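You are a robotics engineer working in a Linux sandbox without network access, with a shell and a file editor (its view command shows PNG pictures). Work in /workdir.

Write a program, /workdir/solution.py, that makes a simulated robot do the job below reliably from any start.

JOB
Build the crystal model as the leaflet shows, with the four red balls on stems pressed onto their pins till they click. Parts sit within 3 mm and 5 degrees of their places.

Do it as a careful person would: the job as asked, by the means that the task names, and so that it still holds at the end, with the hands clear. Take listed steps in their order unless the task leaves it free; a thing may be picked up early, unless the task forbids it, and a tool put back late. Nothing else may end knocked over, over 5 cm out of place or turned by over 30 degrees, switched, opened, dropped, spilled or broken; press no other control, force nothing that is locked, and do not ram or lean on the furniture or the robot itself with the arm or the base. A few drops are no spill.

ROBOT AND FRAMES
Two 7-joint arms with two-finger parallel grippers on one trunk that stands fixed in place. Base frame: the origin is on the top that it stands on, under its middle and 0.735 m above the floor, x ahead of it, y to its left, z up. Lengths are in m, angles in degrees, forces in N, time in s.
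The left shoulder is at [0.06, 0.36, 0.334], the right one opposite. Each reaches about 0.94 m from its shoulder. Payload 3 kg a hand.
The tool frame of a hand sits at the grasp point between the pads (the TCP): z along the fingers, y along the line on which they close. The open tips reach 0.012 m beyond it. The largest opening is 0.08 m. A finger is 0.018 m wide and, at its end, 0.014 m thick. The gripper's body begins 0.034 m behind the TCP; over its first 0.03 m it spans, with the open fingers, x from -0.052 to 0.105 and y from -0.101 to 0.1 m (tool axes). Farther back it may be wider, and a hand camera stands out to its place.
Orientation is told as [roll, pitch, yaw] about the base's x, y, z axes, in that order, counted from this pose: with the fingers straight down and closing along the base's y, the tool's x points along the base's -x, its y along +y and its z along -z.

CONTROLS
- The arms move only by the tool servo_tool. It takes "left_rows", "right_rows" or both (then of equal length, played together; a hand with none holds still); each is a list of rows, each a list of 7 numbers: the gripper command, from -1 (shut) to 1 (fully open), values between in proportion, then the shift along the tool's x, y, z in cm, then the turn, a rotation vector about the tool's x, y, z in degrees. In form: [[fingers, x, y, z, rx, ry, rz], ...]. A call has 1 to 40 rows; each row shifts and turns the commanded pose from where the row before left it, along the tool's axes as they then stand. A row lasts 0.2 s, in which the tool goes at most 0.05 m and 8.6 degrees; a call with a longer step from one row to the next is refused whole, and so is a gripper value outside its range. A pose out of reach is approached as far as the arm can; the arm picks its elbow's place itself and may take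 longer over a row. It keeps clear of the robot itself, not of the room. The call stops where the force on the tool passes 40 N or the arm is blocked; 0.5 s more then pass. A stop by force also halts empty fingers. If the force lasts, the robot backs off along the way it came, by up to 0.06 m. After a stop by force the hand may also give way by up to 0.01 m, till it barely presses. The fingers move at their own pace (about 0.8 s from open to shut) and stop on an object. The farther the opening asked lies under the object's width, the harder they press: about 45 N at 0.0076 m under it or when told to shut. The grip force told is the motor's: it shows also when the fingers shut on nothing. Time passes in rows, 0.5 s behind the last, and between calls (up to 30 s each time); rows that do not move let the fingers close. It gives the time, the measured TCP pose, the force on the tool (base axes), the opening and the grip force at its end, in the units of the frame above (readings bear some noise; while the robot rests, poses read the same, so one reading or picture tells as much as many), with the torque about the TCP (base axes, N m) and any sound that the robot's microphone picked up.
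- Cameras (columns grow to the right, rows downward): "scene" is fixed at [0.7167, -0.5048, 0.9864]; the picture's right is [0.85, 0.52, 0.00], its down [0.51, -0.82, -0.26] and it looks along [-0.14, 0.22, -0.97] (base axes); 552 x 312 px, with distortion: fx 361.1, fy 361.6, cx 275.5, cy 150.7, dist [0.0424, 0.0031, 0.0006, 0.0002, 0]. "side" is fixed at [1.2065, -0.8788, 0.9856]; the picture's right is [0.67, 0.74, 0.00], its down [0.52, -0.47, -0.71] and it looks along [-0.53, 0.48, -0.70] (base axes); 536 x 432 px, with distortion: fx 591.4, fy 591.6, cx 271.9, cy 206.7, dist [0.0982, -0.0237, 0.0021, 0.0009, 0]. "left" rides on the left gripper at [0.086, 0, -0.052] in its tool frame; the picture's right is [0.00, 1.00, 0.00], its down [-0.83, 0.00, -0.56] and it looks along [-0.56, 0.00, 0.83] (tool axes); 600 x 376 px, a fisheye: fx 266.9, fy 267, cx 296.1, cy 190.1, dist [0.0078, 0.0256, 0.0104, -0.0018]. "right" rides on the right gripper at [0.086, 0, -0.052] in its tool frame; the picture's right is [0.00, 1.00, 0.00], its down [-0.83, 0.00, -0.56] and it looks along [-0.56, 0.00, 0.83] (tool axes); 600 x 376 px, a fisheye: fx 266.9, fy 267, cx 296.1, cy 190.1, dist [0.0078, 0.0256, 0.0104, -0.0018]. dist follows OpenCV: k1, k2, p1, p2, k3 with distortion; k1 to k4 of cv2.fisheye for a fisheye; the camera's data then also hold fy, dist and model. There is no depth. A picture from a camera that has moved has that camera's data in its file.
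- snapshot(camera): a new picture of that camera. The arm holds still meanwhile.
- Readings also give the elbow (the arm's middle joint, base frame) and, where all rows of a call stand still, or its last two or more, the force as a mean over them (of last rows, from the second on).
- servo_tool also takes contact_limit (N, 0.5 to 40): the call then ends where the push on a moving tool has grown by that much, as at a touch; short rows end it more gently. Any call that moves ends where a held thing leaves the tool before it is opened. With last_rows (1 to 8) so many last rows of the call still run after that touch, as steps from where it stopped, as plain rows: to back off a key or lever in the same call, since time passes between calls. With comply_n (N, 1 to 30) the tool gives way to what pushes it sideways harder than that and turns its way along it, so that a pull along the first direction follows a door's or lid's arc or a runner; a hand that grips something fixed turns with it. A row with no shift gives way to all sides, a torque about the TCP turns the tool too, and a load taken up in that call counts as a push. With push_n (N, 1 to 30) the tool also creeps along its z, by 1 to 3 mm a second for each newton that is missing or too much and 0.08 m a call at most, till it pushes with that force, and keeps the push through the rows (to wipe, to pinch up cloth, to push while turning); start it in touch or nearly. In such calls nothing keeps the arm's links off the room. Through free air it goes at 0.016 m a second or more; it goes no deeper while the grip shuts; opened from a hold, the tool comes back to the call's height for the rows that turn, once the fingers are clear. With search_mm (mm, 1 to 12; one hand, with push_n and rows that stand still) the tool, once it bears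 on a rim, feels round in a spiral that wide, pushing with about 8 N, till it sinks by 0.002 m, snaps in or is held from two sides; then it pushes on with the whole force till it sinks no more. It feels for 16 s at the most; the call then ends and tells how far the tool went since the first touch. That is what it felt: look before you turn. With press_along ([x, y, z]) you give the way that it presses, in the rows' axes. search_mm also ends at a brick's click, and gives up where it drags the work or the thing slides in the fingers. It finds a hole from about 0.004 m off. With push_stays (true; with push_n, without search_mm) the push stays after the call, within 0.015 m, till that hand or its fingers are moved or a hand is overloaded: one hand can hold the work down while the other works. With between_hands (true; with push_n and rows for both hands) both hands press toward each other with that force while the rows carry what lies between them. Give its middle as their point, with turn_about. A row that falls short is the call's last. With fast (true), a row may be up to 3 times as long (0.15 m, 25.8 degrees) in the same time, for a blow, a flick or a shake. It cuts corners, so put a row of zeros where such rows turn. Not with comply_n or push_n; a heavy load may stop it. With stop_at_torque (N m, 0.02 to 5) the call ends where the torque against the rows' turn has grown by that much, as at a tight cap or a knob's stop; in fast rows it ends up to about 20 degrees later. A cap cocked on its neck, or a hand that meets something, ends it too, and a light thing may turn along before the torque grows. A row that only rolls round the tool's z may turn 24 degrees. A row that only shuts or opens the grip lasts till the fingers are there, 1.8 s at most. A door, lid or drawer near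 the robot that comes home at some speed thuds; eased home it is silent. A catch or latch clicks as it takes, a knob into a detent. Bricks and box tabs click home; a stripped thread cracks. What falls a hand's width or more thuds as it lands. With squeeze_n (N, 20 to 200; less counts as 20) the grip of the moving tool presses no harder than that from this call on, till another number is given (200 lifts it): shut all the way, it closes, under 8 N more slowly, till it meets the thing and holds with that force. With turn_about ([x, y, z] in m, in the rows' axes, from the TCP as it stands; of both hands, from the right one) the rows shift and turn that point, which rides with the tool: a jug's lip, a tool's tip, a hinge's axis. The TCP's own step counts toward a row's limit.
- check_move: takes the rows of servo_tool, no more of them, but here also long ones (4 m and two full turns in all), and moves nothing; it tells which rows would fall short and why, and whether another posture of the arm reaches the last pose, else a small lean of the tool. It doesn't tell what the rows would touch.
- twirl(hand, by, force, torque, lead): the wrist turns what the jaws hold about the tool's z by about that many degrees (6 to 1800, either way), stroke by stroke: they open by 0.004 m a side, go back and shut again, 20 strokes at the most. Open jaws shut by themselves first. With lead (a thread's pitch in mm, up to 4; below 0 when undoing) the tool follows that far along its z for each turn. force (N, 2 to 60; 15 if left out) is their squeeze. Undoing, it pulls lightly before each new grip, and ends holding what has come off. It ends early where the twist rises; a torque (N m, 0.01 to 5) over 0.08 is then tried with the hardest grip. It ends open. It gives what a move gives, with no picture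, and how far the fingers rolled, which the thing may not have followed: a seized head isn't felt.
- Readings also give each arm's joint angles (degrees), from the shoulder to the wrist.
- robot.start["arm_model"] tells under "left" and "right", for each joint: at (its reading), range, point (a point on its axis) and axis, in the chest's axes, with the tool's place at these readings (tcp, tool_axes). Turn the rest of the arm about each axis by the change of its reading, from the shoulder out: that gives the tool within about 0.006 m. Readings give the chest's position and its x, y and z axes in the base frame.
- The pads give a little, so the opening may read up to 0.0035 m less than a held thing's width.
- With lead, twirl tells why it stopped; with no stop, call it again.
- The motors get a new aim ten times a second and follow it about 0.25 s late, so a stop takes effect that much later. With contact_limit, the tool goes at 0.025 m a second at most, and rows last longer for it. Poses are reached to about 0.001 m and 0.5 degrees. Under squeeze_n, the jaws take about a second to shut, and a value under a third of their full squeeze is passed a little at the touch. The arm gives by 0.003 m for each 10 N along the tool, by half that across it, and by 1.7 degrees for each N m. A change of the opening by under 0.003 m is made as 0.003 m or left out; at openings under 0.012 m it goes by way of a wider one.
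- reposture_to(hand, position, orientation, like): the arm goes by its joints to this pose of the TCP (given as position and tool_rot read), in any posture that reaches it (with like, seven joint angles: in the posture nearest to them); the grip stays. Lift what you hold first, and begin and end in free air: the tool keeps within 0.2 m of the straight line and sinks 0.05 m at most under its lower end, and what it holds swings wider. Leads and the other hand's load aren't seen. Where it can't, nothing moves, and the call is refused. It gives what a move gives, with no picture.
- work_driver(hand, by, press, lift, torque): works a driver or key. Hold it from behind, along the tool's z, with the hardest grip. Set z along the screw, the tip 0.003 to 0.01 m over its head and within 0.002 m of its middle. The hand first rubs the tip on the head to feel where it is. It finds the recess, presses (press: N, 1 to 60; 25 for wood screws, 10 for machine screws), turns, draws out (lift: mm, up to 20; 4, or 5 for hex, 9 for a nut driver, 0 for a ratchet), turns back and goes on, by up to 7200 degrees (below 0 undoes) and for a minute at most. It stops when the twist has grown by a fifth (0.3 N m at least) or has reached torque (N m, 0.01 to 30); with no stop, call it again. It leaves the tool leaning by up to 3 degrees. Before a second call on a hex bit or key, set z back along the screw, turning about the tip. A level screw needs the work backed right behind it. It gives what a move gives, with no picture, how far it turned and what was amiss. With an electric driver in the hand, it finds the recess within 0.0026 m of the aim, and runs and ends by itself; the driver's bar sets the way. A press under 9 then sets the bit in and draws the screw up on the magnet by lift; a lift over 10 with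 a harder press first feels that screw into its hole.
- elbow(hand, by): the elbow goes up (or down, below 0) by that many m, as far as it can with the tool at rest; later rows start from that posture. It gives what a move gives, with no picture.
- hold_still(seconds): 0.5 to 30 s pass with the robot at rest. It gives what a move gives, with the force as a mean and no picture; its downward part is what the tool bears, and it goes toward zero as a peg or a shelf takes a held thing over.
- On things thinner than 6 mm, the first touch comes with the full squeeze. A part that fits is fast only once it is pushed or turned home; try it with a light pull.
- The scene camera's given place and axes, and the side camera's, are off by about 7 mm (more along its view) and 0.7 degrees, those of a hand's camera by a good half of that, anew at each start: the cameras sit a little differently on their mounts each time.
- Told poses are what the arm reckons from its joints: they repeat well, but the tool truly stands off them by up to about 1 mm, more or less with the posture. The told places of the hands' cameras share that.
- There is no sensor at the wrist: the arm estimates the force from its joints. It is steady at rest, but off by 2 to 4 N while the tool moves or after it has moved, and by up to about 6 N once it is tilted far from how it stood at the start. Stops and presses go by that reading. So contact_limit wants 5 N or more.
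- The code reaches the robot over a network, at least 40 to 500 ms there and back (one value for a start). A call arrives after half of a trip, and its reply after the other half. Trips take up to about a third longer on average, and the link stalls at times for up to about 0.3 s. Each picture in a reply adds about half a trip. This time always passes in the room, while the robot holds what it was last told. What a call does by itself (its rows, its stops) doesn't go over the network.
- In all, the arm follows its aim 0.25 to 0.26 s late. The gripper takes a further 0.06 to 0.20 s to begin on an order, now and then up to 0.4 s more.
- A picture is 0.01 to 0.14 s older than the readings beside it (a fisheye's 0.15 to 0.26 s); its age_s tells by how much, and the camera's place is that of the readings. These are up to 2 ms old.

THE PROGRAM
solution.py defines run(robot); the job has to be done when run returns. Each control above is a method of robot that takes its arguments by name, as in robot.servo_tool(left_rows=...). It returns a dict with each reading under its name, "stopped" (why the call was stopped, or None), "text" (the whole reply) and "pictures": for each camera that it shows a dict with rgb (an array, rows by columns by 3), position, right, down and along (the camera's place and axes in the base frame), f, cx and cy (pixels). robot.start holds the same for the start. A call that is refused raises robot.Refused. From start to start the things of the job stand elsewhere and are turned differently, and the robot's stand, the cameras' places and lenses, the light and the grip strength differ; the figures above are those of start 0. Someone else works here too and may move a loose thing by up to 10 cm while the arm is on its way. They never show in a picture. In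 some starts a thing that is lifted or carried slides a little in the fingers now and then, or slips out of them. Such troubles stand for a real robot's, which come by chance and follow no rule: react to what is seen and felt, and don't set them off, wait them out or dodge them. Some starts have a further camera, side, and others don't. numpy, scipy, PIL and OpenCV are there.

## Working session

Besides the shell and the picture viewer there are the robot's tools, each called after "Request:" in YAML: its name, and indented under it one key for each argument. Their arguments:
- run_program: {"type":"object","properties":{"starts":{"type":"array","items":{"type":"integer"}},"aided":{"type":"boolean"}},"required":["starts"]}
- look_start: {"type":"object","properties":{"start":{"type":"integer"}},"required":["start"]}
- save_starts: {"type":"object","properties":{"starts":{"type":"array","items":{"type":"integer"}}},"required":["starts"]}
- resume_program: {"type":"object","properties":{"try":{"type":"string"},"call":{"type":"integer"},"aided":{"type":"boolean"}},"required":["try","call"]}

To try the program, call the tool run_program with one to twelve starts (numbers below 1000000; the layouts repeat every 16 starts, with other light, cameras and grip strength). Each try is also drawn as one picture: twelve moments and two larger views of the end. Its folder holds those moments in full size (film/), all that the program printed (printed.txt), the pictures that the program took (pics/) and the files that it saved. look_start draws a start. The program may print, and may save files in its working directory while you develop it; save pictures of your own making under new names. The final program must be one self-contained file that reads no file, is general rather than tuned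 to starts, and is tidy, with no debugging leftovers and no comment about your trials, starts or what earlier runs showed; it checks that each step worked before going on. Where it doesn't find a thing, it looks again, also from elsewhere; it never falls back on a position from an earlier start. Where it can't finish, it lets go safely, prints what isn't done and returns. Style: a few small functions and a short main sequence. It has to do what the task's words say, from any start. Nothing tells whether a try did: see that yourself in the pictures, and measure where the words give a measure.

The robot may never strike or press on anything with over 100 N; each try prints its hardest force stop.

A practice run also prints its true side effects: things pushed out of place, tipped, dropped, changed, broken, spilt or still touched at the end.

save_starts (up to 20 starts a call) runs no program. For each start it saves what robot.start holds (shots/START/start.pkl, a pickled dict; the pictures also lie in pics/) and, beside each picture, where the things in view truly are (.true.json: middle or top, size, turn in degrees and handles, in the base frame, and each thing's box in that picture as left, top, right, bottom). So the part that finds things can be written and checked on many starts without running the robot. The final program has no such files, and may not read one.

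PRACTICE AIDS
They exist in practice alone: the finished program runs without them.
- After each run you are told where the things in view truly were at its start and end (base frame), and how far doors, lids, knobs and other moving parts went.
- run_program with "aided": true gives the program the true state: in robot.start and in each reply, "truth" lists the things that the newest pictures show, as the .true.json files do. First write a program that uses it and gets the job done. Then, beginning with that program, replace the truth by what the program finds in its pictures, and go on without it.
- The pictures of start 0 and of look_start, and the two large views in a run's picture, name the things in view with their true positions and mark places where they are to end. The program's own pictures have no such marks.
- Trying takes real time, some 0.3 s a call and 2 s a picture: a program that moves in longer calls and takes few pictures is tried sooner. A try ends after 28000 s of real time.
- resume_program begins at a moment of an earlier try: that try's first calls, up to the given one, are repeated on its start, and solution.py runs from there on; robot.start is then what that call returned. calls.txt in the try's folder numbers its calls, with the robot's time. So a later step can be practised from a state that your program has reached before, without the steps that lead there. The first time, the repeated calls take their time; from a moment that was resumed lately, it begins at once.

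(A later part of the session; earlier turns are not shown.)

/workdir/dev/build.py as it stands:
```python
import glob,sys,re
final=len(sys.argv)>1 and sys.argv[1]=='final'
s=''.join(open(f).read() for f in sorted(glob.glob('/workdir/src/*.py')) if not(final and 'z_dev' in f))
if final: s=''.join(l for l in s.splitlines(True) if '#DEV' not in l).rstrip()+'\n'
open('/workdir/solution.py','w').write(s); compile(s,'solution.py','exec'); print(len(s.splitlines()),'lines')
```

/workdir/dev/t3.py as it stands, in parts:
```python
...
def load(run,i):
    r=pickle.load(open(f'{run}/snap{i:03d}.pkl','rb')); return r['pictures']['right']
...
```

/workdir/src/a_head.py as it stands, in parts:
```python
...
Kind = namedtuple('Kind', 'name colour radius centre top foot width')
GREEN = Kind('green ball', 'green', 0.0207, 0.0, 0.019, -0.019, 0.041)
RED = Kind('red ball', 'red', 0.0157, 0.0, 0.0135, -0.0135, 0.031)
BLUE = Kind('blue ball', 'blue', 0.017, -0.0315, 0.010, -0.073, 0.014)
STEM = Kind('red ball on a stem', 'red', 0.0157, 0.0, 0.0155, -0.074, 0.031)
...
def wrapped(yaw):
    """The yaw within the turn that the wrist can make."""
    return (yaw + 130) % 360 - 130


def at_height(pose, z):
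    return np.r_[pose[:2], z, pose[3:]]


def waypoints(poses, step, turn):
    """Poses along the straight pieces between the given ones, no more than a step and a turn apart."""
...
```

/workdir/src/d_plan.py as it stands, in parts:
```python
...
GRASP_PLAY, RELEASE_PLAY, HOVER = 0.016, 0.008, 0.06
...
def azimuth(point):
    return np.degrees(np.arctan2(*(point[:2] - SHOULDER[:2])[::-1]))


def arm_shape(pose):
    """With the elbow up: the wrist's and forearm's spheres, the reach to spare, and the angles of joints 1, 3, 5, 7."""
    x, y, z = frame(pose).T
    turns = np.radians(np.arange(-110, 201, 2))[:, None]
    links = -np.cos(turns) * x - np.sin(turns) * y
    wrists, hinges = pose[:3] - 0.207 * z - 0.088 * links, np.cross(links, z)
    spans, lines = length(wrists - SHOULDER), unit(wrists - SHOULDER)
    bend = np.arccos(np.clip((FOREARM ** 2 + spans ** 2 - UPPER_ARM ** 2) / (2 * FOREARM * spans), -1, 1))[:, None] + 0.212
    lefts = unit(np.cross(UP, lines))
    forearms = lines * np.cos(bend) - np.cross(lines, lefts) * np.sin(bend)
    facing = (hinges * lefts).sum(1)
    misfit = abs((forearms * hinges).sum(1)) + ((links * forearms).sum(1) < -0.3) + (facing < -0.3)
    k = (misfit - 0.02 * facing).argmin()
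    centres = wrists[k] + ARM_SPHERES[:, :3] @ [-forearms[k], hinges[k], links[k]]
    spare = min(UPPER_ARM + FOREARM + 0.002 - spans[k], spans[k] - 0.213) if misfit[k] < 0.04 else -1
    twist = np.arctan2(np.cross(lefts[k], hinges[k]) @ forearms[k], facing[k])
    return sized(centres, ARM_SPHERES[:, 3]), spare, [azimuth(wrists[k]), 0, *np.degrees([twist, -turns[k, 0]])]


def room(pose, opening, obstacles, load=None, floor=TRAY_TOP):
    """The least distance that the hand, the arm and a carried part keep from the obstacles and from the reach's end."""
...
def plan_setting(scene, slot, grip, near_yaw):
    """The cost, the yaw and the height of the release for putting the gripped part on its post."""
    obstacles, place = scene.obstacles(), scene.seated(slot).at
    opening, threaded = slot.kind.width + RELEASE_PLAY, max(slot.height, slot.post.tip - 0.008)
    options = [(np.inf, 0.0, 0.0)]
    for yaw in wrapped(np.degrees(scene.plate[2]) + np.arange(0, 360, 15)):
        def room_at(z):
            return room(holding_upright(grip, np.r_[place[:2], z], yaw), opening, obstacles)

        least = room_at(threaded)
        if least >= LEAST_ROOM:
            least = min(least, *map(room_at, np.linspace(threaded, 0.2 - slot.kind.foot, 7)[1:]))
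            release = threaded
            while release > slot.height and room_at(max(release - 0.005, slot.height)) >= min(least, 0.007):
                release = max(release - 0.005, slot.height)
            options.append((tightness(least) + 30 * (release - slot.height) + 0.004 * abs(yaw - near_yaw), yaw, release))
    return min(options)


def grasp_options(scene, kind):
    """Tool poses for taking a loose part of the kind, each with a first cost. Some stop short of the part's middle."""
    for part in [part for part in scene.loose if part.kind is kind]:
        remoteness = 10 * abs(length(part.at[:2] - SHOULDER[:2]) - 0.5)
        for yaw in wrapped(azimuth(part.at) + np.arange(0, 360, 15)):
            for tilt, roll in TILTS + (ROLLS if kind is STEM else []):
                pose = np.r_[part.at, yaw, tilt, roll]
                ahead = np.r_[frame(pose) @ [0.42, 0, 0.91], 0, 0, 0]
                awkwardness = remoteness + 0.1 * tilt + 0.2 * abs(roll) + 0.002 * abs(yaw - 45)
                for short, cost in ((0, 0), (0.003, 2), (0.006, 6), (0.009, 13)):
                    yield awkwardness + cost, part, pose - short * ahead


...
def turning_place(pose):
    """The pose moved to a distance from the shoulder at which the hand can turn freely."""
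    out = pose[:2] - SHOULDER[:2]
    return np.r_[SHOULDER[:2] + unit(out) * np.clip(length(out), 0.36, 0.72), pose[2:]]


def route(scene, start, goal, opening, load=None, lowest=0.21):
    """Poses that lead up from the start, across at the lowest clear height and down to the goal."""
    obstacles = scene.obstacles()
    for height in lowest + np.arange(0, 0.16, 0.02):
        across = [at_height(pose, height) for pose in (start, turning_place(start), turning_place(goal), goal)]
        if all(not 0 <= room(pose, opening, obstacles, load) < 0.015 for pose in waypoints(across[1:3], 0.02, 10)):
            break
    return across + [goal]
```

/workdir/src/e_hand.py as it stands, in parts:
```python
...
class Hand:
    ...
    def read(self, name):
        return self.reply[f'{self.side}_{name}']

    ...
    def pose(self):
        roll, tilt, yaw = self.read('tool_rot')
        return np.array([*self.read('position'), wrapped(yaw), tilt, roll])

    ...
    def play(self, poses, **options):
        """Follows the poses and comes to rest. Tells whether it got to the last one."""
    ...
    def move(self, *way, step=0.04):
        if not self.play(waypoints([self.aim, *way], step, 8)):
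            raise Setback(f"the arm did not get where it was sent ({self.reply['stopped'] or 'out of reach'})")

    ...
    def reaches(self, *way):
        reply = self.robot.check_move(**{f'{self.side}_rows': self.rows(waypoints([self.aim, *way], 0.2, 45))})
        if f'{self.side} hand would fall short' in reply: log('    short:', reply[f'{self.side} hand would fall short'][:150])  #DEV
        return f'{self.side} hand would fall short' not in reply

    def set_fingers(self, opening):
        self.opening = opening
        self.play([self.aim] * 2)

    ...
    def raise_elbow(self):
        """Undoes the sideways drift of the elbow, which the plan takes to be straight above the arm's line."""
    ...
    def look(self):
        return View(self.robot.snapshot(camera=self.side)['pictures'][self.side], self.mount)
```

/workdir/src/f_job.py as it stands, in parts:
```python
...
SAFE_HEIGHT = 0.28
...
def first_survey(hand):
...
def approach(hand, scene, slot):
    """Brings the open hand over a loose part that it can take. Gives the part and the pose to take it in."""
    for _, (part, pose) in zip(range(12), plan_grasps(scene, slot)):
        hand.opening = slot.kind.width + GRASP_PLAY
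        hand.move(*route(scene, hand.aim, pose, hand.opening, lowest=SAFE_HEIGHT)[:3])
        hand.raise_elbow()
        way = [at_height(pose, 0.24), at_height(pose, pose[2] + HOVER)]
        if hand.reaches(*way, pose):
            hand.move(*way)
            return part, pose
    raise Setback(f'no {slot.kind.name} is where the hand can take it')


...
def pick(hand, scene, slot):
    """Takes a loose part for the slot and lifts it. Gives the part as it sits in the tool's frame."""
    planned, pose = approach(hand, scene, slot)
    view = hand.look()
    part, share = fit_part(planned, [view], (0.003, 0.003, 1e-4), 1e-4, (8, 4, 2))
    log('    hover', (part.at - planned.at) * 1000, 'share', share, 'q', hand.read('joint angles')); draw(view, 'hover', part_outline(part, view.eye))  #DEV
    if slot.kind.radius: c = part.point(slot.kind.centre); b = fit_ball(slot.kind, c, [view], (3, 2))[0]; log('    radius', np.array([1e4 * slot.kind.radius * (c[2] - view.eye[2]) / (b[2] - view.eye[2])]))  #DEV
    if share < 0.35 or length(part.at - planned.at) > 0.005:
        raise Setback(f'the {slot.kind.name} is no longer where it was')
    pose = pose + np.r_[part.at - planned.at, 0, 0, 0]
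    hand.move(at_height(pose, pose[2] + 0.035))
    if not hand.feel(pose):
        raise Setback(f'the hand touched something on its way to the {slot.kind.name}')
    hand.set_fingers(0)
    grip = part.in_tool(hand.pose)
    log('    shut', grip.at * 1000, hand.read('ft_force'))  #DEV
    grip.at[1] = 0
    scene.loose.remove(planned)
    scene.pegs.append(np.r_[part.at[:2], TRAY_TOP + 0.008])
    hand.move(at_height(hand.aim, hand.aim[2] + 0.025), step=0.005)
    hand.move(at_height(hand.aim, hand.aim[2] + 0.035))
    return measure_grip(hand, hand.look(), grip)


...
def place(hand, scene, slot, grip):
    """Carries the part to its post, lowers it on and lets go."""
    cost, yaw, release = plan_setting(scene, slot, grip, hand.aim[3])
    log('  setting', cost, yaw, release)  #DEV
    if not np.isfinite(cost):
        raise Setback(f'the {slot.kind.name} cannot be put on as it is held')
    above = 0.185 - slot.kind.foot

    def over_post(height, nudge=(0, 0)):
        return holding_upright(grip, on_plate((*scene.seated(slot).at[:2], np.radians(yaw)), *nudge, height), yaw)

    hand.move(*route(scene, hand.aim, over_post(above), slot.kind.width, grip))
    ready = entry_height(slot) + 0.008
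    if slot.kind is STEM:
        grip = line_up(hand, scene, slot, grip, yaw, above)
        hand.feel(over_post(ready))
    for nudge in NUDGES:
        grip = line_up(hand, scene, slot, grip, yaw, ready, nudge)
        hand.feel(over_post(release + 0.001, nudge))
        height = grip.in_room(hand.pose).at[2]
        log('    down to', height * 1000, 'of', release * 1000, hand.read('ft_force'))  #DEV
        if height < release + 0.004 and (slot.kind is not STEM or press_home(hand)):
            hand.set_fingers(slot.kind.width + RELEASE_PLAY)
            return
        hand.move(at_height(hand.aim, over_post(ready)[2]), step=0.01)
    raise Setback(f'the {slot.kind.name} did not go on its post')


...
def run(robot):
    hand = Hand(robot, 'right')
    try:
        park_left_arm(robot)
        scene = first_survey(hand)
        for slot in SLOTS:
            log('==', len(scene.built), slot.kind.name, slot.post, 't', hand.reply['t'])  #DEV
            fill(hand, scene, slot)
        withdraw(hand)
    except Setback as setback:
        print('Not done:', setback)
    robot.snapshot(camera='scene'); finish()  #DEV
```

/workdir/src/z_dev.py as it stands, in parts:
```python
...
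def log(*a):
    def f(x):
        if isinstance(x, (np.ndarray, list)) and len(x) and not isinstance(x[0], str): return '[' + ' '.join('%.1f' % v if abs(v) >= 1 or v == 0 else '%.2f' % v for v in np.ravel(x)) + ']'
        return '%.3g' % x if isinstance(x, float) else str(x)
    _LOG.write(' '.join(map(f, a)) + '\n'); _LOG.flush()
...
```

View /workdir/runs/010_start15/film.png

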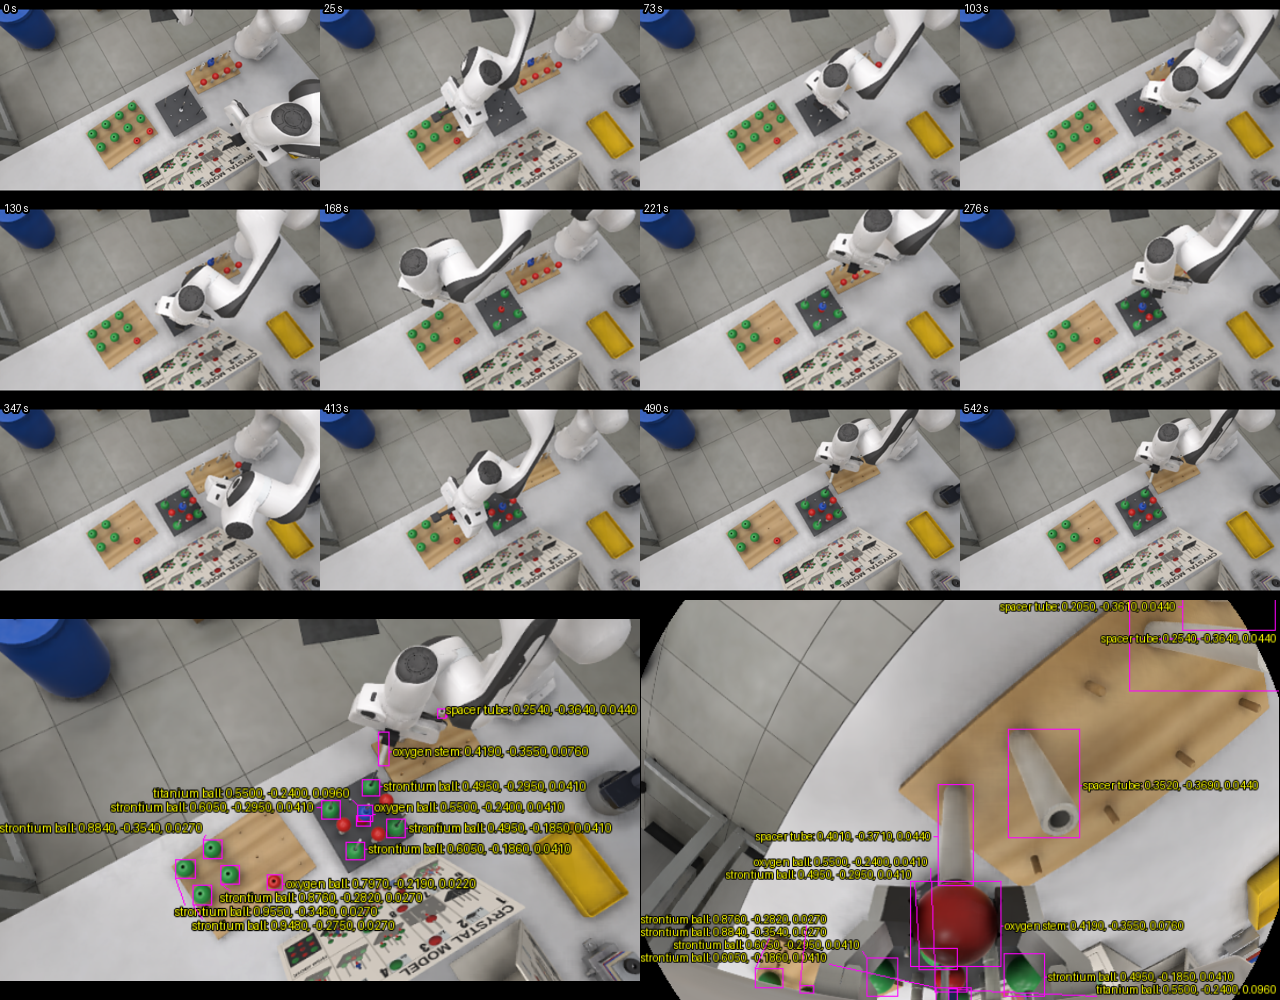

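```bash
cd /workdir; for s in 0 5 7; do echo ==$s; grep -v '#' runs/010_start$s/log.txt | sed -n '/== 6/,$p' | grep -E '^==|plan|setting|move|short|down to' | grep -v snap | cut -c1-200 | sed 's/stopped in row . (right hand): the force on the tool changed/TOUCH/' | awk '/^==/{printf "\n%s", $2" t="$NF; next} /plan/{sub(/^ *plan [a-z ]*/,""); printf " %s",$0; next} /setting/{printf " |set %s %s %s",$2,$3,$4; next} /down/{printf " down %s/%s",$3,$5; next} /TOUCH/{printf " T"; next} {printf "\n%s",$0}' | head -24; echo; done; python3 -c "
import pickle;d=pickle.load(open('shots/0/start.pkl','rb'));print([j['range'] for j in d['arm_model']['right']['joints']] if 'joints' in d['arm_model']['right'] else d['arm_model']['right'])"
```

```text
==0

6 t=214 [394.0 -174.2 82.0] [44.1 0.0 0.0] short 0 cost 3.88 room 23.3 [84.6 23.3 128.1 62.0] |set 4.67 45.1 0.096 T down 97.9/96
    move [551.3 -183.8 92.7] [45.2 0.30 0.80] miss [0.90 0.30 3.9] [0.0 -0.10 0.0] None None [-1.6 0.40 9.9] [14.4 19.6 5.0 132.4 -2.1 28.6 -24.4]
    move [551.3 -183.8 90.7] [45.2 0.30 0.80] miss [1.2 0.50 5.8] [0.0 -0.10 0.10] None None [-2.2 0.30 14.1] [14.3 19.7 5.0 132.3 -2.0 28.7 -24.4]
7 t=256 [331.1 -179.6 82.0] [48.7 0.0 0.0] short 0 cost 4.45 room 20.5 [28.9 20.5 107.4 62.0] |set 4.02 45.1 0.096 down 97.8/96
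    move [495.9 -238.8 93.0] [45.1 0.23 0.62] miss [0.66 0.10 4.2] [0.02 -0.13 0.08] None None [-0.90 -0.40 11.1] [22.0 11.4 -5.9 146.0 4.3 23.1 -33.0]
    move [495.9 -238.8 91.0] [45.1 0.23 0.62] miss [1.2 0.30 5.9] [0.02 -0.13 0.08] None None [-1.7 -0.30 15.5] [21.9 11.5 -5.9 145.9 4.4 23.1 -33.1]
8 t=297 [267.9 -185.0 82.0] [130.1 0.0 10.0] short 0 cost 7.75 room 10.5 [10.5 14.1 94.4 55.5] |set 4.12 135 0.096 down 98.4/96
    move [604.2 -238.1 92.5] [135.1 0.34 10.5] miss [0.49 0.05 4.5] [0.01 0.06 0.13] None None [-3.1 -0.60 12.4] [30.9 27.5 -17.3 118.4 3.3 44.2 -122.7]
    move [604.2 -238.1 90.5] [135.1 0.34 10.5] miss [0.59 0.05 6.4] [0.01 0.06 0.13] None None [-4.4 -0.90 17.1] [30.9 27.6 -17.2 118.3 3.3 44.3 -122.7]
9 t=341 [204.3 -190.2 82.0] [49.6 50.0 0.0] short 0 cost 10.3 room 14.3 [115.8 14.3 59.1 58.6] |set 3.31 -89.9 0.096 down 98.3/96
    move [550.4 -296.6 92.7] [-89.9 50.1 0.05] miss [0.67 -0.31 4.4] [0.01 0.15 -0.05] None None [-2.1 0.30 13.5] [19.3 26.0 -26.4 129.1 72.4 66.9 28.8]
10 t=387 [404.3 -253.9 66.0] [32.1 0.0 0.0] short 0 cost 2.93 room 21.5 [66.0 21.5 116.0 46.0] |set 2.11 30.1 0.147
    move [494.1 -186.0 149.2] [30.1 0.23 0.02] miss [0.17 0.37 3.6] [0.30 -0.13 0.08] stopped in row 19 (right hand): the force on the tool change None [-0.70 1.0 1.5] [18.3 4.6 3.5 143.5 -0.50 32.0 - down 152/147 down 148/147
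11 t=427 [355.4 -258.1 66.0] [49.0 0.0 0.0] short 0 cost 3.39 room 19.6 [19.6 38.7 98.5 46.0] |set 2.17 44.8 0.147 down 149/147
12 t=453 [257.7 -266.4 66.0] [40.3 30.0 0.0] short 0 cost 7.48 room 18.2 [35.1 18.2 107.1 42.6] |set 2.16 -0.222 0.147 down 148/147
13 t=481 [208.9 -270.4 66.0] [46.0 39.0 0.0] short 0 cost 8.53 room 24 [26.2 24.0 101.6 42.4] |set 1.7 44.8 0.137 down 138/137
14 t=512 [683.0 -173.3 21.5] [61.7 0.0 0.0] short 3.01 cost 6.31 room 5.84 [148.8 7.0 5.8 4.2] |set 0.00702 59.7 0.151 down 152/151
15 t=537 [832.7 -311.6 27.0] [48.6 0.0 0.0] short 0 cost 2.75 room 10 [27.9 19.9 97.9 7.0] |set 0.0161 44.8 0.151 down 152/151
16 t=562 [830.0 -239.7 27.0] [38.9 0.0 0.0] short 0 cost 2.81 room 10 [22.9 13.3 83.9 7.0] |set 0.023 44.8 0.151 down 152/151
17 t=587 [904.9 -308.8 27.0] [228.5 35.0 0.0] short 0 cost 9.54 room 6.43 [13.9 17.4 93.3 3.4] |set 0.0136 225 0.151 down 153/151
18 t=627 [902.6 -236.6 27.0] [188.3 20.0 0.0] short 0 cost 6.97 room 7.3 [8.9 19.4 48.3 4.3]
    move [772.4 -255.7 280.0] [188.3 20.0 0.0] miss [-95.2 -12.5 -0.60] [12.7 5.3 0.40] None None [-0.60 0.40 0.10] [-95.6 -62.0 87.1 119.5 86.2 64.8 118.9]
    move [340.0 -270.0 270.0] [0.0 34.0 0.0] miss [336.8 1.4 10.8] [201.0 -8.6 0.40] None None [-0.30 0.30 -0.10] [-95.5 -61.9 87.0 119.5 86.1 64.8 118.9]

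==5

6 t=247 [359.1 -277.9 82.0] [45.3 0.0 0.0] short 0 cost 4.65 room 13.7 [13.7 19.9 96.2 62.0] |set 4.35 44.9 0.096 T down 98.1/96
    move [550.3 -185.2 91.8] [45.0 0.30 1.4] miss [0.80 0.40 5.4] [0.0 -0.30 -0.10] None None [-2.3 -1.1 13.0] [25.3 19.4 -5.4 132.6 6.1 28.8 -30.2]
7 t=295 [295.9 -278.9 82.0] [-71.0 0.0 -15.0] short 0 cost 12.7 room 6.3 [7.0 6.3 91.8 52.4] |set 3.82 135 0.096 down 97.7/96
    move [494.2 -239.3 93.4] [135.0 0.56 -14.6] miss [0.45 -0.51 3.9] [-0.02 0.14 -0.09] None None [-0.50 -1.2 13.1] [55.1 14.1 -32.0 148.0 64.7 13.1 -172.9]
8 t=350 [232.7 -279.9 82.0] [39.9 50.0 0.0] short 0 cost 10.2 room 18.1 [81.2 18.1 126.7 58.6] |set 2.99 -0.0738 0.096 down 98.3/96
    move [605.8 -240.1 92.8] [-0.19 50.0 0.35] miss [0.68 0.30 4.5] [-0.11 -0.15 0.05] None None [-1.6 0.0 13.6] [16.5 52.9 -10.3 74.3 14.2 103.4 3.8]
    move [605.8 -240.1 90.8] [-0.19 50.0 0.35] miss [1.7 0.40 6.2] [-0.11 -0.25 0.05] None None [-1.5 0.10 15.7] [16.5 53.1 -10.3 74.0 14.2 103.5 3.8]
9 t=403 [169.3 -280.9 82.0] [50.9 50.0 0.0] short 0 cost 11.2 room 16.4 [27.1 16.4 103.9 58.6] |set 3.58 -90 0.096 T down 98.2/96
    move [550.3 -295.6 91.2] [-90.0 50.2 -0.50] miss [0.60 0.10 5.6] [0.10 0.10 0.10] None None [-0.40 0.10 16.7] [12.1 24.7 -18.9 129.2 69.8 64.2 29.9]
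10 t=455 [363.8 -357.7 66.0] [45.4 10.0 0.0] short 0 cost 4.47 room 16.4 [40.1 16.4 99.3 44.4] |set 2.07 45.1 0.147 down 149/147
11 t=491 [314.9 -358.5 66.0] [45.3 20.0 0.0] short 0 cost 5.96 room 23.1 [23.1 42.1 82.6 43.3] |set 2.02 45 0.142 down 143/142
12 t=523 [217.1 -360.1 66.0] [15.0 42.0 0.0] short 0 cost 9.41 room 14.6 [21.6 14.6 99.4 42.4] |set 1.82 -90 0.137 down 138/137
13 t=559 [168.1 -360.8 66.0] [-0.41 70.0 0.0] short 9.02 cost 28.9 room 5 [91.2 5.0 89.9 23.1] |set 1.14 -15 0.118 down 118/118
14 t=595 [799.6 -226.6 21.5] [40.2 0.0 0.0] short 3.01 cost 5.75 room 7.23 [48.9 10.5 57.3 4.2]
    move [768.5 -231.6 420.0] [40.2 0.0 0.0] miss [-156.9 -66.4 -55.5] [-55.8 69.6 0.40] None None [0.0 -0.60 0.80] [-12.6 65.4 35.9 26.4 11.9 154.6 47.8] [799.7 -226.3 21.5] [40.2 0.0 0.0] short 3.01 cost 5.75 room 7.23 [48.7 10.5 57.9 4.2] |set 0.0192 44.9 0.151 down 152/151
15 t=676 [855.9 -377.4 27.0] [118.8 10.0 0.0] short 0 cost 4.5 room 8.45 [21.4 10.3 76.3 5.4] |set 0.0047 120 0.151 down 152/151
16 t=708 [863.8 -305.8 27.0] [123.9 10.0 0.0] short 0 cost 4.6 room 8.45 [12.0 17.3 72.8 5.4] |set 0.0161 120 0.151 down 152/151
17 t=738 [927.6 -385.3 27.0] [208.3 45.0 0.0] short 0 cost 10.9 room 6.44 [12.8 9.4 87.2 3.4] |set 0.247 225 0.157 down 159/157
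18 t=778 [935.9 -313.7 27.0] [168.0 35.0 0.0] short 0 cost 9.55 room 6.43 [7.0 13.5 18.4 3.4]
    move [779.0 -322.0 280.0] [168.0 35.0 0.0] miss [-55.0 3.4 -1.6] [10.6 2.6 -0.80] None None [1.0 -1.2 -1.4] [163.5 -31.3 -146.0 88.3 137.4 -32.8 38.8]
    move [340.0 -270.0 270.0] [0.0 34.0 0.0] miss [374.6 -48.8 8.8] [174.1 4.1 -1.5] None None [0.30 0.40 1.9] [164.8 -29.0 -146.6 92.3 132.3 -32.4 49.3]
    move [340.0 -270.0 270.0] [0.0 34.0 0.0] miss [370.0 -49.2 9.5] [172.7 4.1 -1.4] None None [-1.5 0.90 1.0] [164.8 -28.3 -146.2 93.9 130.1 -32.8 53.1]
    move [340.0 -270.0 270.0] [0.0 34.0 0.0] miss [364.6 -49.0 8.9] [170.7 4.8 -2.0] None None [0.80 0.50 0.90] [164.7 -27.0 -145.6 96.8 126.2 -32.2 59.5]
==7

6 t=213 [367.5 -260.0 82.0] [48.0 0.0 0.0] short 0 cost 4.47 room 13.1 [26.6 13.1 106.0 62.0] |set 5.53 44.9 0.096 down 98.6/96
    move [551.4 -183.6 92.3] [45.1 0.52 1.2] miss [0.50 0.30 4.4] [0.14 -0.22 0.00] None None [-2.7 -1.0 10.8] [15.0 19.6 4.4 132.3 -1.2 29.0 -25.1]
7 t=254 [304.3 -253.8 82.0] [-21.5 0.0 -15.0] short 0 cost 8.53 room 14.4 [14.4 35.7 78.6 52.4] |set 5.35 135 0.096 T down 97.9/96
    move [495.4 -239.0 91.3] [135.1 0.40 -14.2] miss [0.70 -0.70 5.4] [-0.10 0.10 -0.40] None None [0.0 -0.30 16.0] [62.3 15.8 -39.2 147.3 67.4 15.5 -174.5]
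8 t=303 [241.2 -247.6 82.0] [46.8 50.0 0.0] short 0 cost 10 room 10.5 [103.6 10.5 112.1 58.6] |set 3.04 -0.105 0.096 T down 98.6/96
    move [606.4 -239.6 91.7] [0.10 50.0 0.30] miss [0.90 0.20 5.6] [0.0 -0.10 -0.10] None None [-3.4 1.1 14.4] [18.6 53.5 -13.1 73.7 15.5 104.1 2.5]
9 t=349 [177.7 -241.3 82.0] [45.2 50.0 0.0] short 0 cost 10.8 room 42.6 [61.1 42.6 127.3 58.6] |set 3.37 -90.1 0.096 T down 98.6/96
10 t=394 [363.3 -340.0 66.0] [48.8 10.0 0.0] short 0 cost 4.48 room 12.6 [40.2 12.6 99.4 44.4] |set 2.14 45 0.147 down 148/147
11 t=426 [314.4 -335.2 66.0] [50.6 20.0 0.0] short 0 cost 5.97 room 23.8 [23.8 38.6 83.0 43.3] |set 1.98 44.7 0.142 down 143/142
12 t=454 [217.2 -325.6 66.0] [12.3 39.0 0.0] short 0 cost 9.08 room 13.6 [15.8 13.6 97.0 42.4] |set 2.09 -45.2 0.142 down 143/142
13 t=484 [168.0 -320.7 66.0] [20.0 55.0 0.0] short 3.01 cost 16.4 room 4.91 [36.0 4.9 111.1 40.6]
    short: row 3, 4 (row 3: the arm would meet the robot's body; short by 0.024 m and 0.0 degrees; no clear posture reaches the last pose from here; it does with [168.0 -320.7 66.0] [20.0 60.0 0.0] short 3.01 cost 16.6 room 5.1 [55.0 5.1 124.0 34.7]
    short: row 3, 4 (row 3: the arm would meet the robot's body; short by 0.023 m and 0.0 degrees; no clear posture reaches the last pose from here; it does with [168.0 -320.7 66.0] [20.0 70.0 0.0] short 3.01 cost 16.6 room 5.79 [91.8 5.8 104.1 23.6]
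    move [170.8 -319.7 125.7] [20.0 70.0 0.0] miss [-0.28 0.36 20.4] [-0.01 0.20 0.20] None None [-2.3 3.8 -0.60] [11.0 2.9 8.8 161.2 -0.20 86.1 0.40] [168.1 -320.6 66.0] [20.0 55.0 0.0] short 3.01 cost 16.1 room 5.06 [36.2 5.1 111.2 40.6]
    short: row 3, 4 (row 3: the arm would meet the robot's body; short by 0.022 m and 0.0 degrees; no clear posture reaches the last pose from here; it does with [168.1 -320.6 66.0] [20.0 60.0 0.0] short 3.01 cost 16.3 room 5.25 [55.2 5.2 124.1 34.7]
    short: row 3, 4 (row 3: the arm would meet the robot's body; short by 0.023 m and 0.0 degrees; no clear posture reaches the last pose from here; it does with [168.1 -320.6 66.0] [20.0 70.0 0.0] short 3.01 cost 16.4 room 5.94 [91.9 5.9 104.1 23.6] |set 1.43 -15.3 0.118 down 119/118
14 t=575 [796.9 -152.3 21.5] [60.7 0.0 0.0] short 3.01 cost 5.92 room 7.23 [35.2 12.1 66.7 4.2]
    move [752.8 -163.8 420.0] [60.7 0.0 0.0] miss [-147.0 -132.6 -39.0] [-75.9 69.6 -0.30] None None [-3.0 1.3 -1.5] [-13.8 65.6 43.2 25.9 8.4 156.1 51.3] [796.8 -152.2 21.5] [60.7 0.0 0.0] short 3.01 cost 5.92 room 7.23 [35.2 12.2 66.9 4.2] |set 0.00375 59.8 0.151 T down 152/151
15 t=645 [863.8 -298.3 27.0] [124.4 10.0 0.0] short 0 cost 4.61 room 8.45 [11.5 10.7 70.5 5.4] |set 0.0177 120 0.151 down 152/151
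16 t=671 [866.1 -226.7 27.0] [159.4 10.0 0.0] short 0 cost 4.79 room 8.45 [12.6 22.8 64.3 5.4] |set 0.0202 165 0.151 down 153/151
17 t=698 [935.5 -300.8 27.0] [213.9 45.0 0.0] short 0 cost 11.4 room 6.07 [6.1 9.5 54.0 3.4] |set 0.494 135 0.157 T down 188/157 down 158/157
18 t=738 [937.9 -229.1 27.0] [188.5 35.0 0.0] short 6.01 cost 16.9 room 5.5 [5.5 15.5 11.6 6.5]
    move [772.1 -253.8 280.0] [188.5 35.0 0.0] miss [-41.8 -6.1 0.30] [-8.2 2.2 -0.30] None None [-1.1 0.60 -1.4] [7.5 31.8 7.2 80.2 159.9 -32.9 25.4]

{'at': [-23.23, -23.46, 0.57, 141.8, 0.25, 61.66, -22.87], 'range': [[-164.0, 164.0], [-99.0, 99.0], [-164.0, 164.0], [6.0, 174.0], [-164.0, 164.0], [-33.0, 179.0], [-209.0, 119.0]], 'point': [[0.06, -0.36, 0.0], [0.06, -0.36, 0.0], [-0.0556, -0.3104, 0.2899], [0.0143, -0.3395, 0.3228], [0.362, -0.4855, 0.213], [0.362, -0.4855, 0.213], [0.4431, -0.5197, 0.106]], 'axis': [[0.0, 0.0, 1.0], [0.3945, 0.9189, 0.0], [-0.3658, 0.157, 0.9173], [0.3861, 0.9224, -0.0039], [0.8111, -0.3416, -0.4748], [0.388, 0.9216, -0.0001], [-0.0001, -0.0001, -1.0]], 'slides': [False, False, False, False, False, False, False], 'tcp': [0.4431, -0.5197, 0.006], 'tool_axes': [[-1.0, -0.0006, 0.0001], [-0.0006, 1.0, -0.0001], [-0.0001, -0.0001, -1.0]]}
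```

```bash
cd /workdir; grep -v '#' runs/010_start0/log.txt | sed -n '/== 17/,/== 18/p' | cut -c1-200;  grep -v '#' runs/010_start5/log.txt | sed -n '/== 17/,/== 18/p' | grep hover; grep -v '#' runs/010_start7/log.txt | sed -n '/== 17/,/== 18/p' | grep -E 'hover|move'; tail -22 runs/010_start0/calls.txt | cut -c1-220; grep -c reposture runs/010_start*/calls.txt;  grep -c elbow runs/010_start*/calls.txt
```

```text
== 17 green ball Post(x=-0.055, y=-0.055, tip=0.17) t 587
  plan green ball [904.9 -308.8 27.0] [228.5 35.0 0.0] short 0 cost 9.54 room 6.43 [13.9 17.4 93.3 3.4]
    hover [-0.65 -0.52 -0.00] share 0.75 q [6.1 67.8 -10.8 54.4 53.1 44.1 100.6]
    radius [204.1]
    shut [0.31 0.01 -0.39] [0.10 -0.10 0.40]
    grip [0.58 0.18 -0.69] axis [0.43 -0.48 0.30] share 0.75 gap 39.9
  setting 0.0136 225 0.151
    grip [0.37 0.04 -0.97] axis [0.37 -0.40 0.26] share 0.797 gap 39.9
    plate [-0.19 -0.19] -0.0825 share 0.943
    miss [-0.32 1.6 -7.9] [-0.04 0.37 0.70]
    down to 153 of 151 [-2.9 -1.7 0.20]
== 18 green ball Post(x=0.055, y=-0.055, tip=0.17) t 627
    hover [-1.4 -0.88 -0.01] share 0.641 q [2.5 69.2 -8.7 55.6 66.9 28.3 100.4]
    hover [0.51 -0.15 -0.00] share 0.719 q [6.1 71.9 -6.1 50.7 61.4 28.8 104.2]
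    move [494.8 -294.4 157.3] [134.8 46.5 0.42] miss [0.18 -0.59 29.6] [0.02 0.06 0.18] stopped in row 4 (right hand): the force on the tool changed None [-0.40 2.6 -0.90] [92.7 42.6 -66.5 128.9 161.2 -24.3 98.3]
323 611.3 s servo_tool
324 612.7 s servo_tool
325 614.9 s servo_tool
326 616.1 s servo_tool
327 616.2 s snapshot
328 621.1 s servo_tool
329 621.2 s snapshot
330 622.7 s servo_tool
331 625.7 s servo_tool
332 627.1 s servo_tool
333 632.0 s servo_tool
334 632.1 s snapshot
335 633.5 s servo_tool
336 634.3 s servo_tool
337 634.4 s snapshot
338 635.9 s servo_tool
339 636.7 s servo_tool
340 636.8 s snapshot
341 638.2 s servo_tool
342 639.0 s servo_tool
343 639.1 s snapshot
344 639.2 s snapshot
runs/010_start0/calls.txt:5
runs/010_start15/calls.txt:6
runs/010_start5/calls.txt:4
runs/010_start7/calls.txt:7
runs/010_start0/calls.txt:0
runs/010_start15/calls.txt:0
runs/010_start5/calls.txt:0
runs/010_start7/calls.txt:0
```

```bash
cd /workdir; python3 - <<'E'
p='src/a_head.py'; s=open(p).read()
s=s.replace("return (yaw + 130) % 360 - 130","return (yaw + 125) % 360 - 125")
s=s.replace("GREEN = Kind('green ball', 'green', 0.0207,","GREEN = Kind('green ball', 'green', 0.0207,").replace("'blue', 0.017,","'blue', 0.0171,")
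open(p,'w').write(s)
p='src/d_plan.py'; s=open(p).read()
s=s.replace("turns = np.radians(np.arange(-110, 201, 2))[:, None]","turns = np.radians(np.unique(np.clip(pose[3] - azimuth(pose) + np.arange(-120, 121, 2), -100, 196)))[:, None]")
s=s[:s.index("def route(")]+'''def route(scene, start, goal, opening, load=None, lowest=0.21):
    """Poses that lead up from the start, across by the clearest way and down to the goal."""
    obstacles, options = scene.obstacles(), []
    for height in lowest + np.arange(0, 0.16, 0.03):
        first, second, third, last = (at_height(pose, height) for pose in (start, turning_place(start), turning_place(goal), goal))
        halfway = (second + third) / 2
        for way in ([first, second, third, last], [first, second, np.r_[halfway[:4], 20, 0], third, last]):
            rooms = np.array([room(pose, opening, obstacles, load) for pose in waypoints(way, 0.025, 12)])
            options.append((np.square(np.clip(0.015 - rooms, 0, 0.03)).sum() + 2e-4 * height, len(options), way))
            if rooms.min() > 0.015:
                return way + [goal]
    log('    route', min(options)[0] * 1e6, min(options)[1])  #DEV
    return min(options)[2] + [goal]
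'''
s=s.replace("for yaw in wrapped(np.degrees(scene.plate[2]) + np.arange(0, 360, 15)):","for yaw in np.degrees(scene.plate[2]) + np.arange(-90, 181, 15):")
s=s.replace("for yaw in wrapped(azimuth(part.at) + np.arange(0, 360, 15)):","for yaw in azimuth(part.at) + np.arange(-90, 181, 15):")
s=s.replace("0.004 * abs(yaw - near_yaw), yaw, release","0.004 * abs(yaw - near_yaw) + 0.01 * abs(yaw - 60), yaw, release")
open(p,'w').write(s)
p='src/f_job.py'; s=open(p).read()
s=s.replace('''            hand.set_fingers(slot.kind.width + RELEASE_PLAY)
''','''            hand.set_fingers(slot.kind.width + RELEASE_PLAY)
            hand.move(at_height(hand.aim, 0.21))
            hand.look()  #DEV
''')
s=s.replace('''        hand.move(*route(scene, hand.aim, pose, hand.opening, lowest=SAFE_HEIGHT)[:3])
        hand.raise_elbow()
        way = [at_height(pose, 0.24), at_height(pose, pose[2] + HOVER)]
        if hand.reaches(*way, pose):
            hand.move(*way)
            return part, pose
''','''        *across, above, _ = route(scene, hand.aim, pose, hand.opening)
        hand.move(*across)
        hand.raise_elbow()
        way = [above, at_height(pose, pose[2] + HOVER)]
        if hand.reaches(*way, pose) and hand.play(waypoints([hand.aim, *way], 0.04, 8)):
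            return part, pose
''')
s=s.replace("    if slot.kind.radius: c = part.point","    if 0: c = part.point")
open(p,'w').write(s)
E
python3 dev/build.py; cat dev/t3.py
```

```text
970 lines
import pickle,sys,time,os,glob
os.chdir('/workdir/tmp')
exec(''.join(open(f).read() for f in sorted(glob.glob('/workdir/src/*.py'))))
_LOG=sys.stdout
def load(run,i):
    r=pickle.load(open(f'{run}/snap{i:03d}.pkl','rb')); return r['pictures']['right']
for s in sys.argv[1:]:
    run=f'/workdir/runs/005_start{s}'; print('=====',s); t=time.time()
    if not os.path.exists(f'scene{s}.pkl'):
        V=[View(load(run,i),np.zeros(6)) for i in range(10)]
        m=calibrate(V); [v.seat(m) for v in V]; P=find_plate(V); L=find_leaflet(V,P); parts=find_parts(V,L); print(len(parts),time.time()-t)
        pickle.dump((P,tuple(L),[(p.kind.name,p.at) for p in parts]),open(f'scene{s}.pkl','wb'))
    P,L,pp=pickle.load(open(f'scene{s}.pkl','rb')); K={k.name:k for k in(GREEN,RED,BLUE,STEM,TUBE)}
    sc=Scene(P,Leaflet(*L),[Part(K[n],a,UP) for n,a in pp])
    for slot in SLOTS:
        t=time.time()
        try: part,pose=next(plan_grasps(sc,slot))
        except StopIteration: print('NONE',slot); continue
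        sc.loose.remove(part); sc.pegs.append(np.r_[part.at[:2],0.016]); g=part.in_tool(pose)
        c,yaw,rel=plan_setting(sc,slot,g,pose[3])
        w=route(sc,pose,holding_upright(g,np.r_[sc.seated(slot).at[:2],0.185-slot.kind.foot],yaw),slot.kind.width,g)
        log('      set',c,yaw,rel*1000,'h',w[0][2],'t',time.time()-t); sc.built.append(slot)
```

```bash
cd /workdir; python3 - <<'E'
p='src/f_job.py'; s=open(p).read()
s=s.replace('''        scene = first_survey(hand)
''','''        scene = first_survey(hand)
        import pickle; pickle.dump((scene.plate, tuple(scene.leaflet), [(p.kind.name, p.at) for p in scene.loose]), open('scene.pkl', 'wb'))  #DEV
''')
open(p,'w').write(s)
E
python3 dev/build.py; python3 dev/t3.py 15 5 | cut -c1-150 | paste - - | cut -c1-190 | sed 's/  */ /g' | tail -32; nproc
```

```text
971 lines
 set 2.97 45.2 96 h 0.21 t 1.68	 plan red ball on a stem [274.4 -285.9 82.0] [49.1 50.0 0.0] short 0 cost 10.5 room 10.3 [107.7 10.3 106.9 58.6]
 set 2.75 0.167 96 h 0.27 t 1.99	 plan red ball on a stem [211.2 -282.6 82.0] [42.1 50.0 0.0] short 0 cost 12.3 room 40.3 [60.9 40.3 127.7 58.6]
 set 3.99 -89.8 96 h 0.21 t 1.19	 plan spacer tube [400.5 -372.8 66.0] [42.9 0.0 0.0] short 0 cost 3.17 room 17.3 [47.0 17.3 120.7 46.0]
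 set 1.58 60.2 147 h 0.27 t 0.917	 plan spacer tube [351.4 -370.2 66.0] [43.0 10.0 0.0] short 0 cost 4.66 room 28.6 [28.6 41.4 90.2 44.4]
 set 1.58 60.2 147 h 0.27 t 0.938	 plan spacer tube [253.0 -365.2 66.0] [28.4 35.0 0.0] short 0 cost 8.71 room 19.9 [23.4 19.9 91.6 42.4]
 set 2.18 45.2 162 h 0.27 t 2.1	 plan spacer tube [204.0 -362.8 66.0] [-1.1 45.0 0.0] short 0 cost 9.81 room 10.8 [22.7 10.8 102.2 42.4]
 set 1.81 0.167 137 h 0.27 t 1.32	 plan red ball [797.1 -219.2 21.5] [40.8 0.0 0.0] short 3.01 cost 5.8 room 7.23 [50.0 10.5 55.4 4.2]
 set 0.0791 60.2 151 h 0.21 t 1.05	 plan green ball [877.1 -282.8 27.0] [155.4 10.0 0.0] short 0 cost 4.88 room 8.45 [9.0 10.8 68.6 5.4]
 set 0.383 60.2 151 h 0.21 t 0.47	 plan green ball [885.7 -354.5 27.0] [180.4 10.0 0.0] short 0 cost 5.01 room 8.38 [8.4 20.5 81.3 5.4]
 set 0.483 60.2 151 h 0.21 t 0.465	 plan green ball [948.6 -274.3 27.0] [185.5 39.0 0.0] short 9.02 cost 26.5 room 4.37 [7.5 4.4 14.7 7.4]
 set 0.593 75.2 151 h 0.24 t 1.1	 plan green ball [957.3 -346.4 27.0] [180.9 42.0 0.0] short 9.02 cost 25.3 room 5.15 [5.1 8.4 6.3 6.9]
 set 0.484 60.2 151 h 0.24 t 0.715	===== 5
 plan red ball [728.2 -218.5 21.5] [42.0 0.0 0.0] short 3.01 cost 8.14 room 7.23 [116.5 10.5 12.3 4.2]	 set 3.09 60 142 h 0.21 t 2.23
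 plan green ball [712.6 -361.8 27.0] [44.8 0.0 0.0] short 0 cost 4.77 room 10 [148.0 15.5 10.8 7.0]	 set 3.24 60 147 h 0.21 t 2.56
 plan green ball [720.4 -290.3 27.0] [51.0 0.0 0.0] short 0 cost 4.89 room 9.96 [136.7 10.0 13.2 7.0]	 set 3.22 60 147 h 0.21 t 2.44
 plan green ball [784.4 -369.8 27.0] [44.2 0.0 0.0] short 0 cost 5.49 room 10 [77.1 16.1 55.4 7.0]	 set 3.24 60 147 h 0.21 t 2.09
 plan green ball [792.0 -298.1 27.0] [49.8 0.0 0.0] short 0 cost 5.6 room 10 [67.1 11.1 61.5 7.0]	 set 3.22 60 147 h 0.21 t 1.95
 plan blue ball [265.2 -359.4 81.0] [30.2 30.0 0.0] short 0 cost 7.82 room 11.6 [13.7 11.6 82.8 57.6]	 set 1.9 90 152 h 0.27 t 0.743
 plan red ball on a stem [359.1 -277.9 82.0] [45.4 0.0 0.0] short 0 cost 4.8 room 13.7 [13.7 20.1 96.2 62.0]	 set 2.85 45 96 h 0.21 t 0.846
 plan red ball on a stem [295.7 -278.9 82.0] [-71.0 0.0 -15.0] short 0 cost 13.6 room 6.44 [6.8 6.4 91.7 52.4]	 set 4.28 135 96 h 0.21 t 3.63
 plan red ball on a stem [232.5 -279.8 82.0] [39.9 50.0 0.0] short 0 cost 10.8 room 17.9 [80.8 17.9 127.5 58.6]	 set 2.72 -0.023 96 h 0.27 t 1.63
 plan red ball on a stem [169.2 -280.8 82.0] [50.9 50.0 0.0] short 0 cost 12.7 room 16.4 [27.3 16.4 103.5 58.6]	 set 4.02 -90 96 h 0.21 t 0.745
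 plan spacer tube [363.6 -357.7 66.0] [45.4 10.0 0.0] short 0 cost 4.53 room 16.6 [39.3 16.6 99.8 44.4]	 set 1.57 60 147 h 0.27 t 1.25
 plan spacer tube [314.5 -358.5 66.0] [45.3 20.0 0.0] short 0 cost 6.03 room 23.4 [23.4 42.5 81.3 43.3]	 set 1.57 60 147 h 0.27 t 1.16
 plan spacer tube [216.5 -360.0 66.0] [15.0 42.0 0.0] short 0 cost 9.98 room 14.1 [21.3 14.1 98.5 42.4]	 set 2.41 90 157 h 0.27 t 1.76
 plan spacer tube [167.4 -360.8 66.0] [-0.42 70.0 0.0] short 9.02 cost 30.9 room 4.27 [90.5 4.3 90.1 23.1]	 route 69.1 2
 set 1.45 -15 118 h 0.24 t 1.16	 plan red ball [800.1 -226.2 21.5] [40.2 0.0 0.0] short 3.01 cost 5.82 room 7.23 [48.3 10.5 58.3 4.2]
 set 0.0791 60 151 h 0.21 t 1.06	 plan green ball [855.9 -377.5 27.0] [118.7 10.0 0.0] short 0 cost 4.56 room 8.45 [21.4 10.2 76.5 5.4]
 set 0.235 60 151 h 0.21 t 0.741	 plan green ball [863.7 -305.8 27.0] [123.9 10.0 0.0] short 0 cost 4.66 room 8.45 [12.1 16.7 72.9 5.4]
 set 0.256 60 151 h 0.21 t 0.473	 plan green ball [935.1 -313.6 27.0] [153.0 39.0 0.0] short 3.01 cost 12.9 room 5.98 [6.0 6.6 6.1 4.7]
 set 0.643 75 157 h 0.21 t 0.734	 plan green ball [927.6 -385.4 27.0] [163.3 30.0 0.0] short 0 cost 8.82 room 6.61 [9.4 16.9 23.4 3.6]
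 set 0.414 60 151 h 0.21 t 0.899	
2
```

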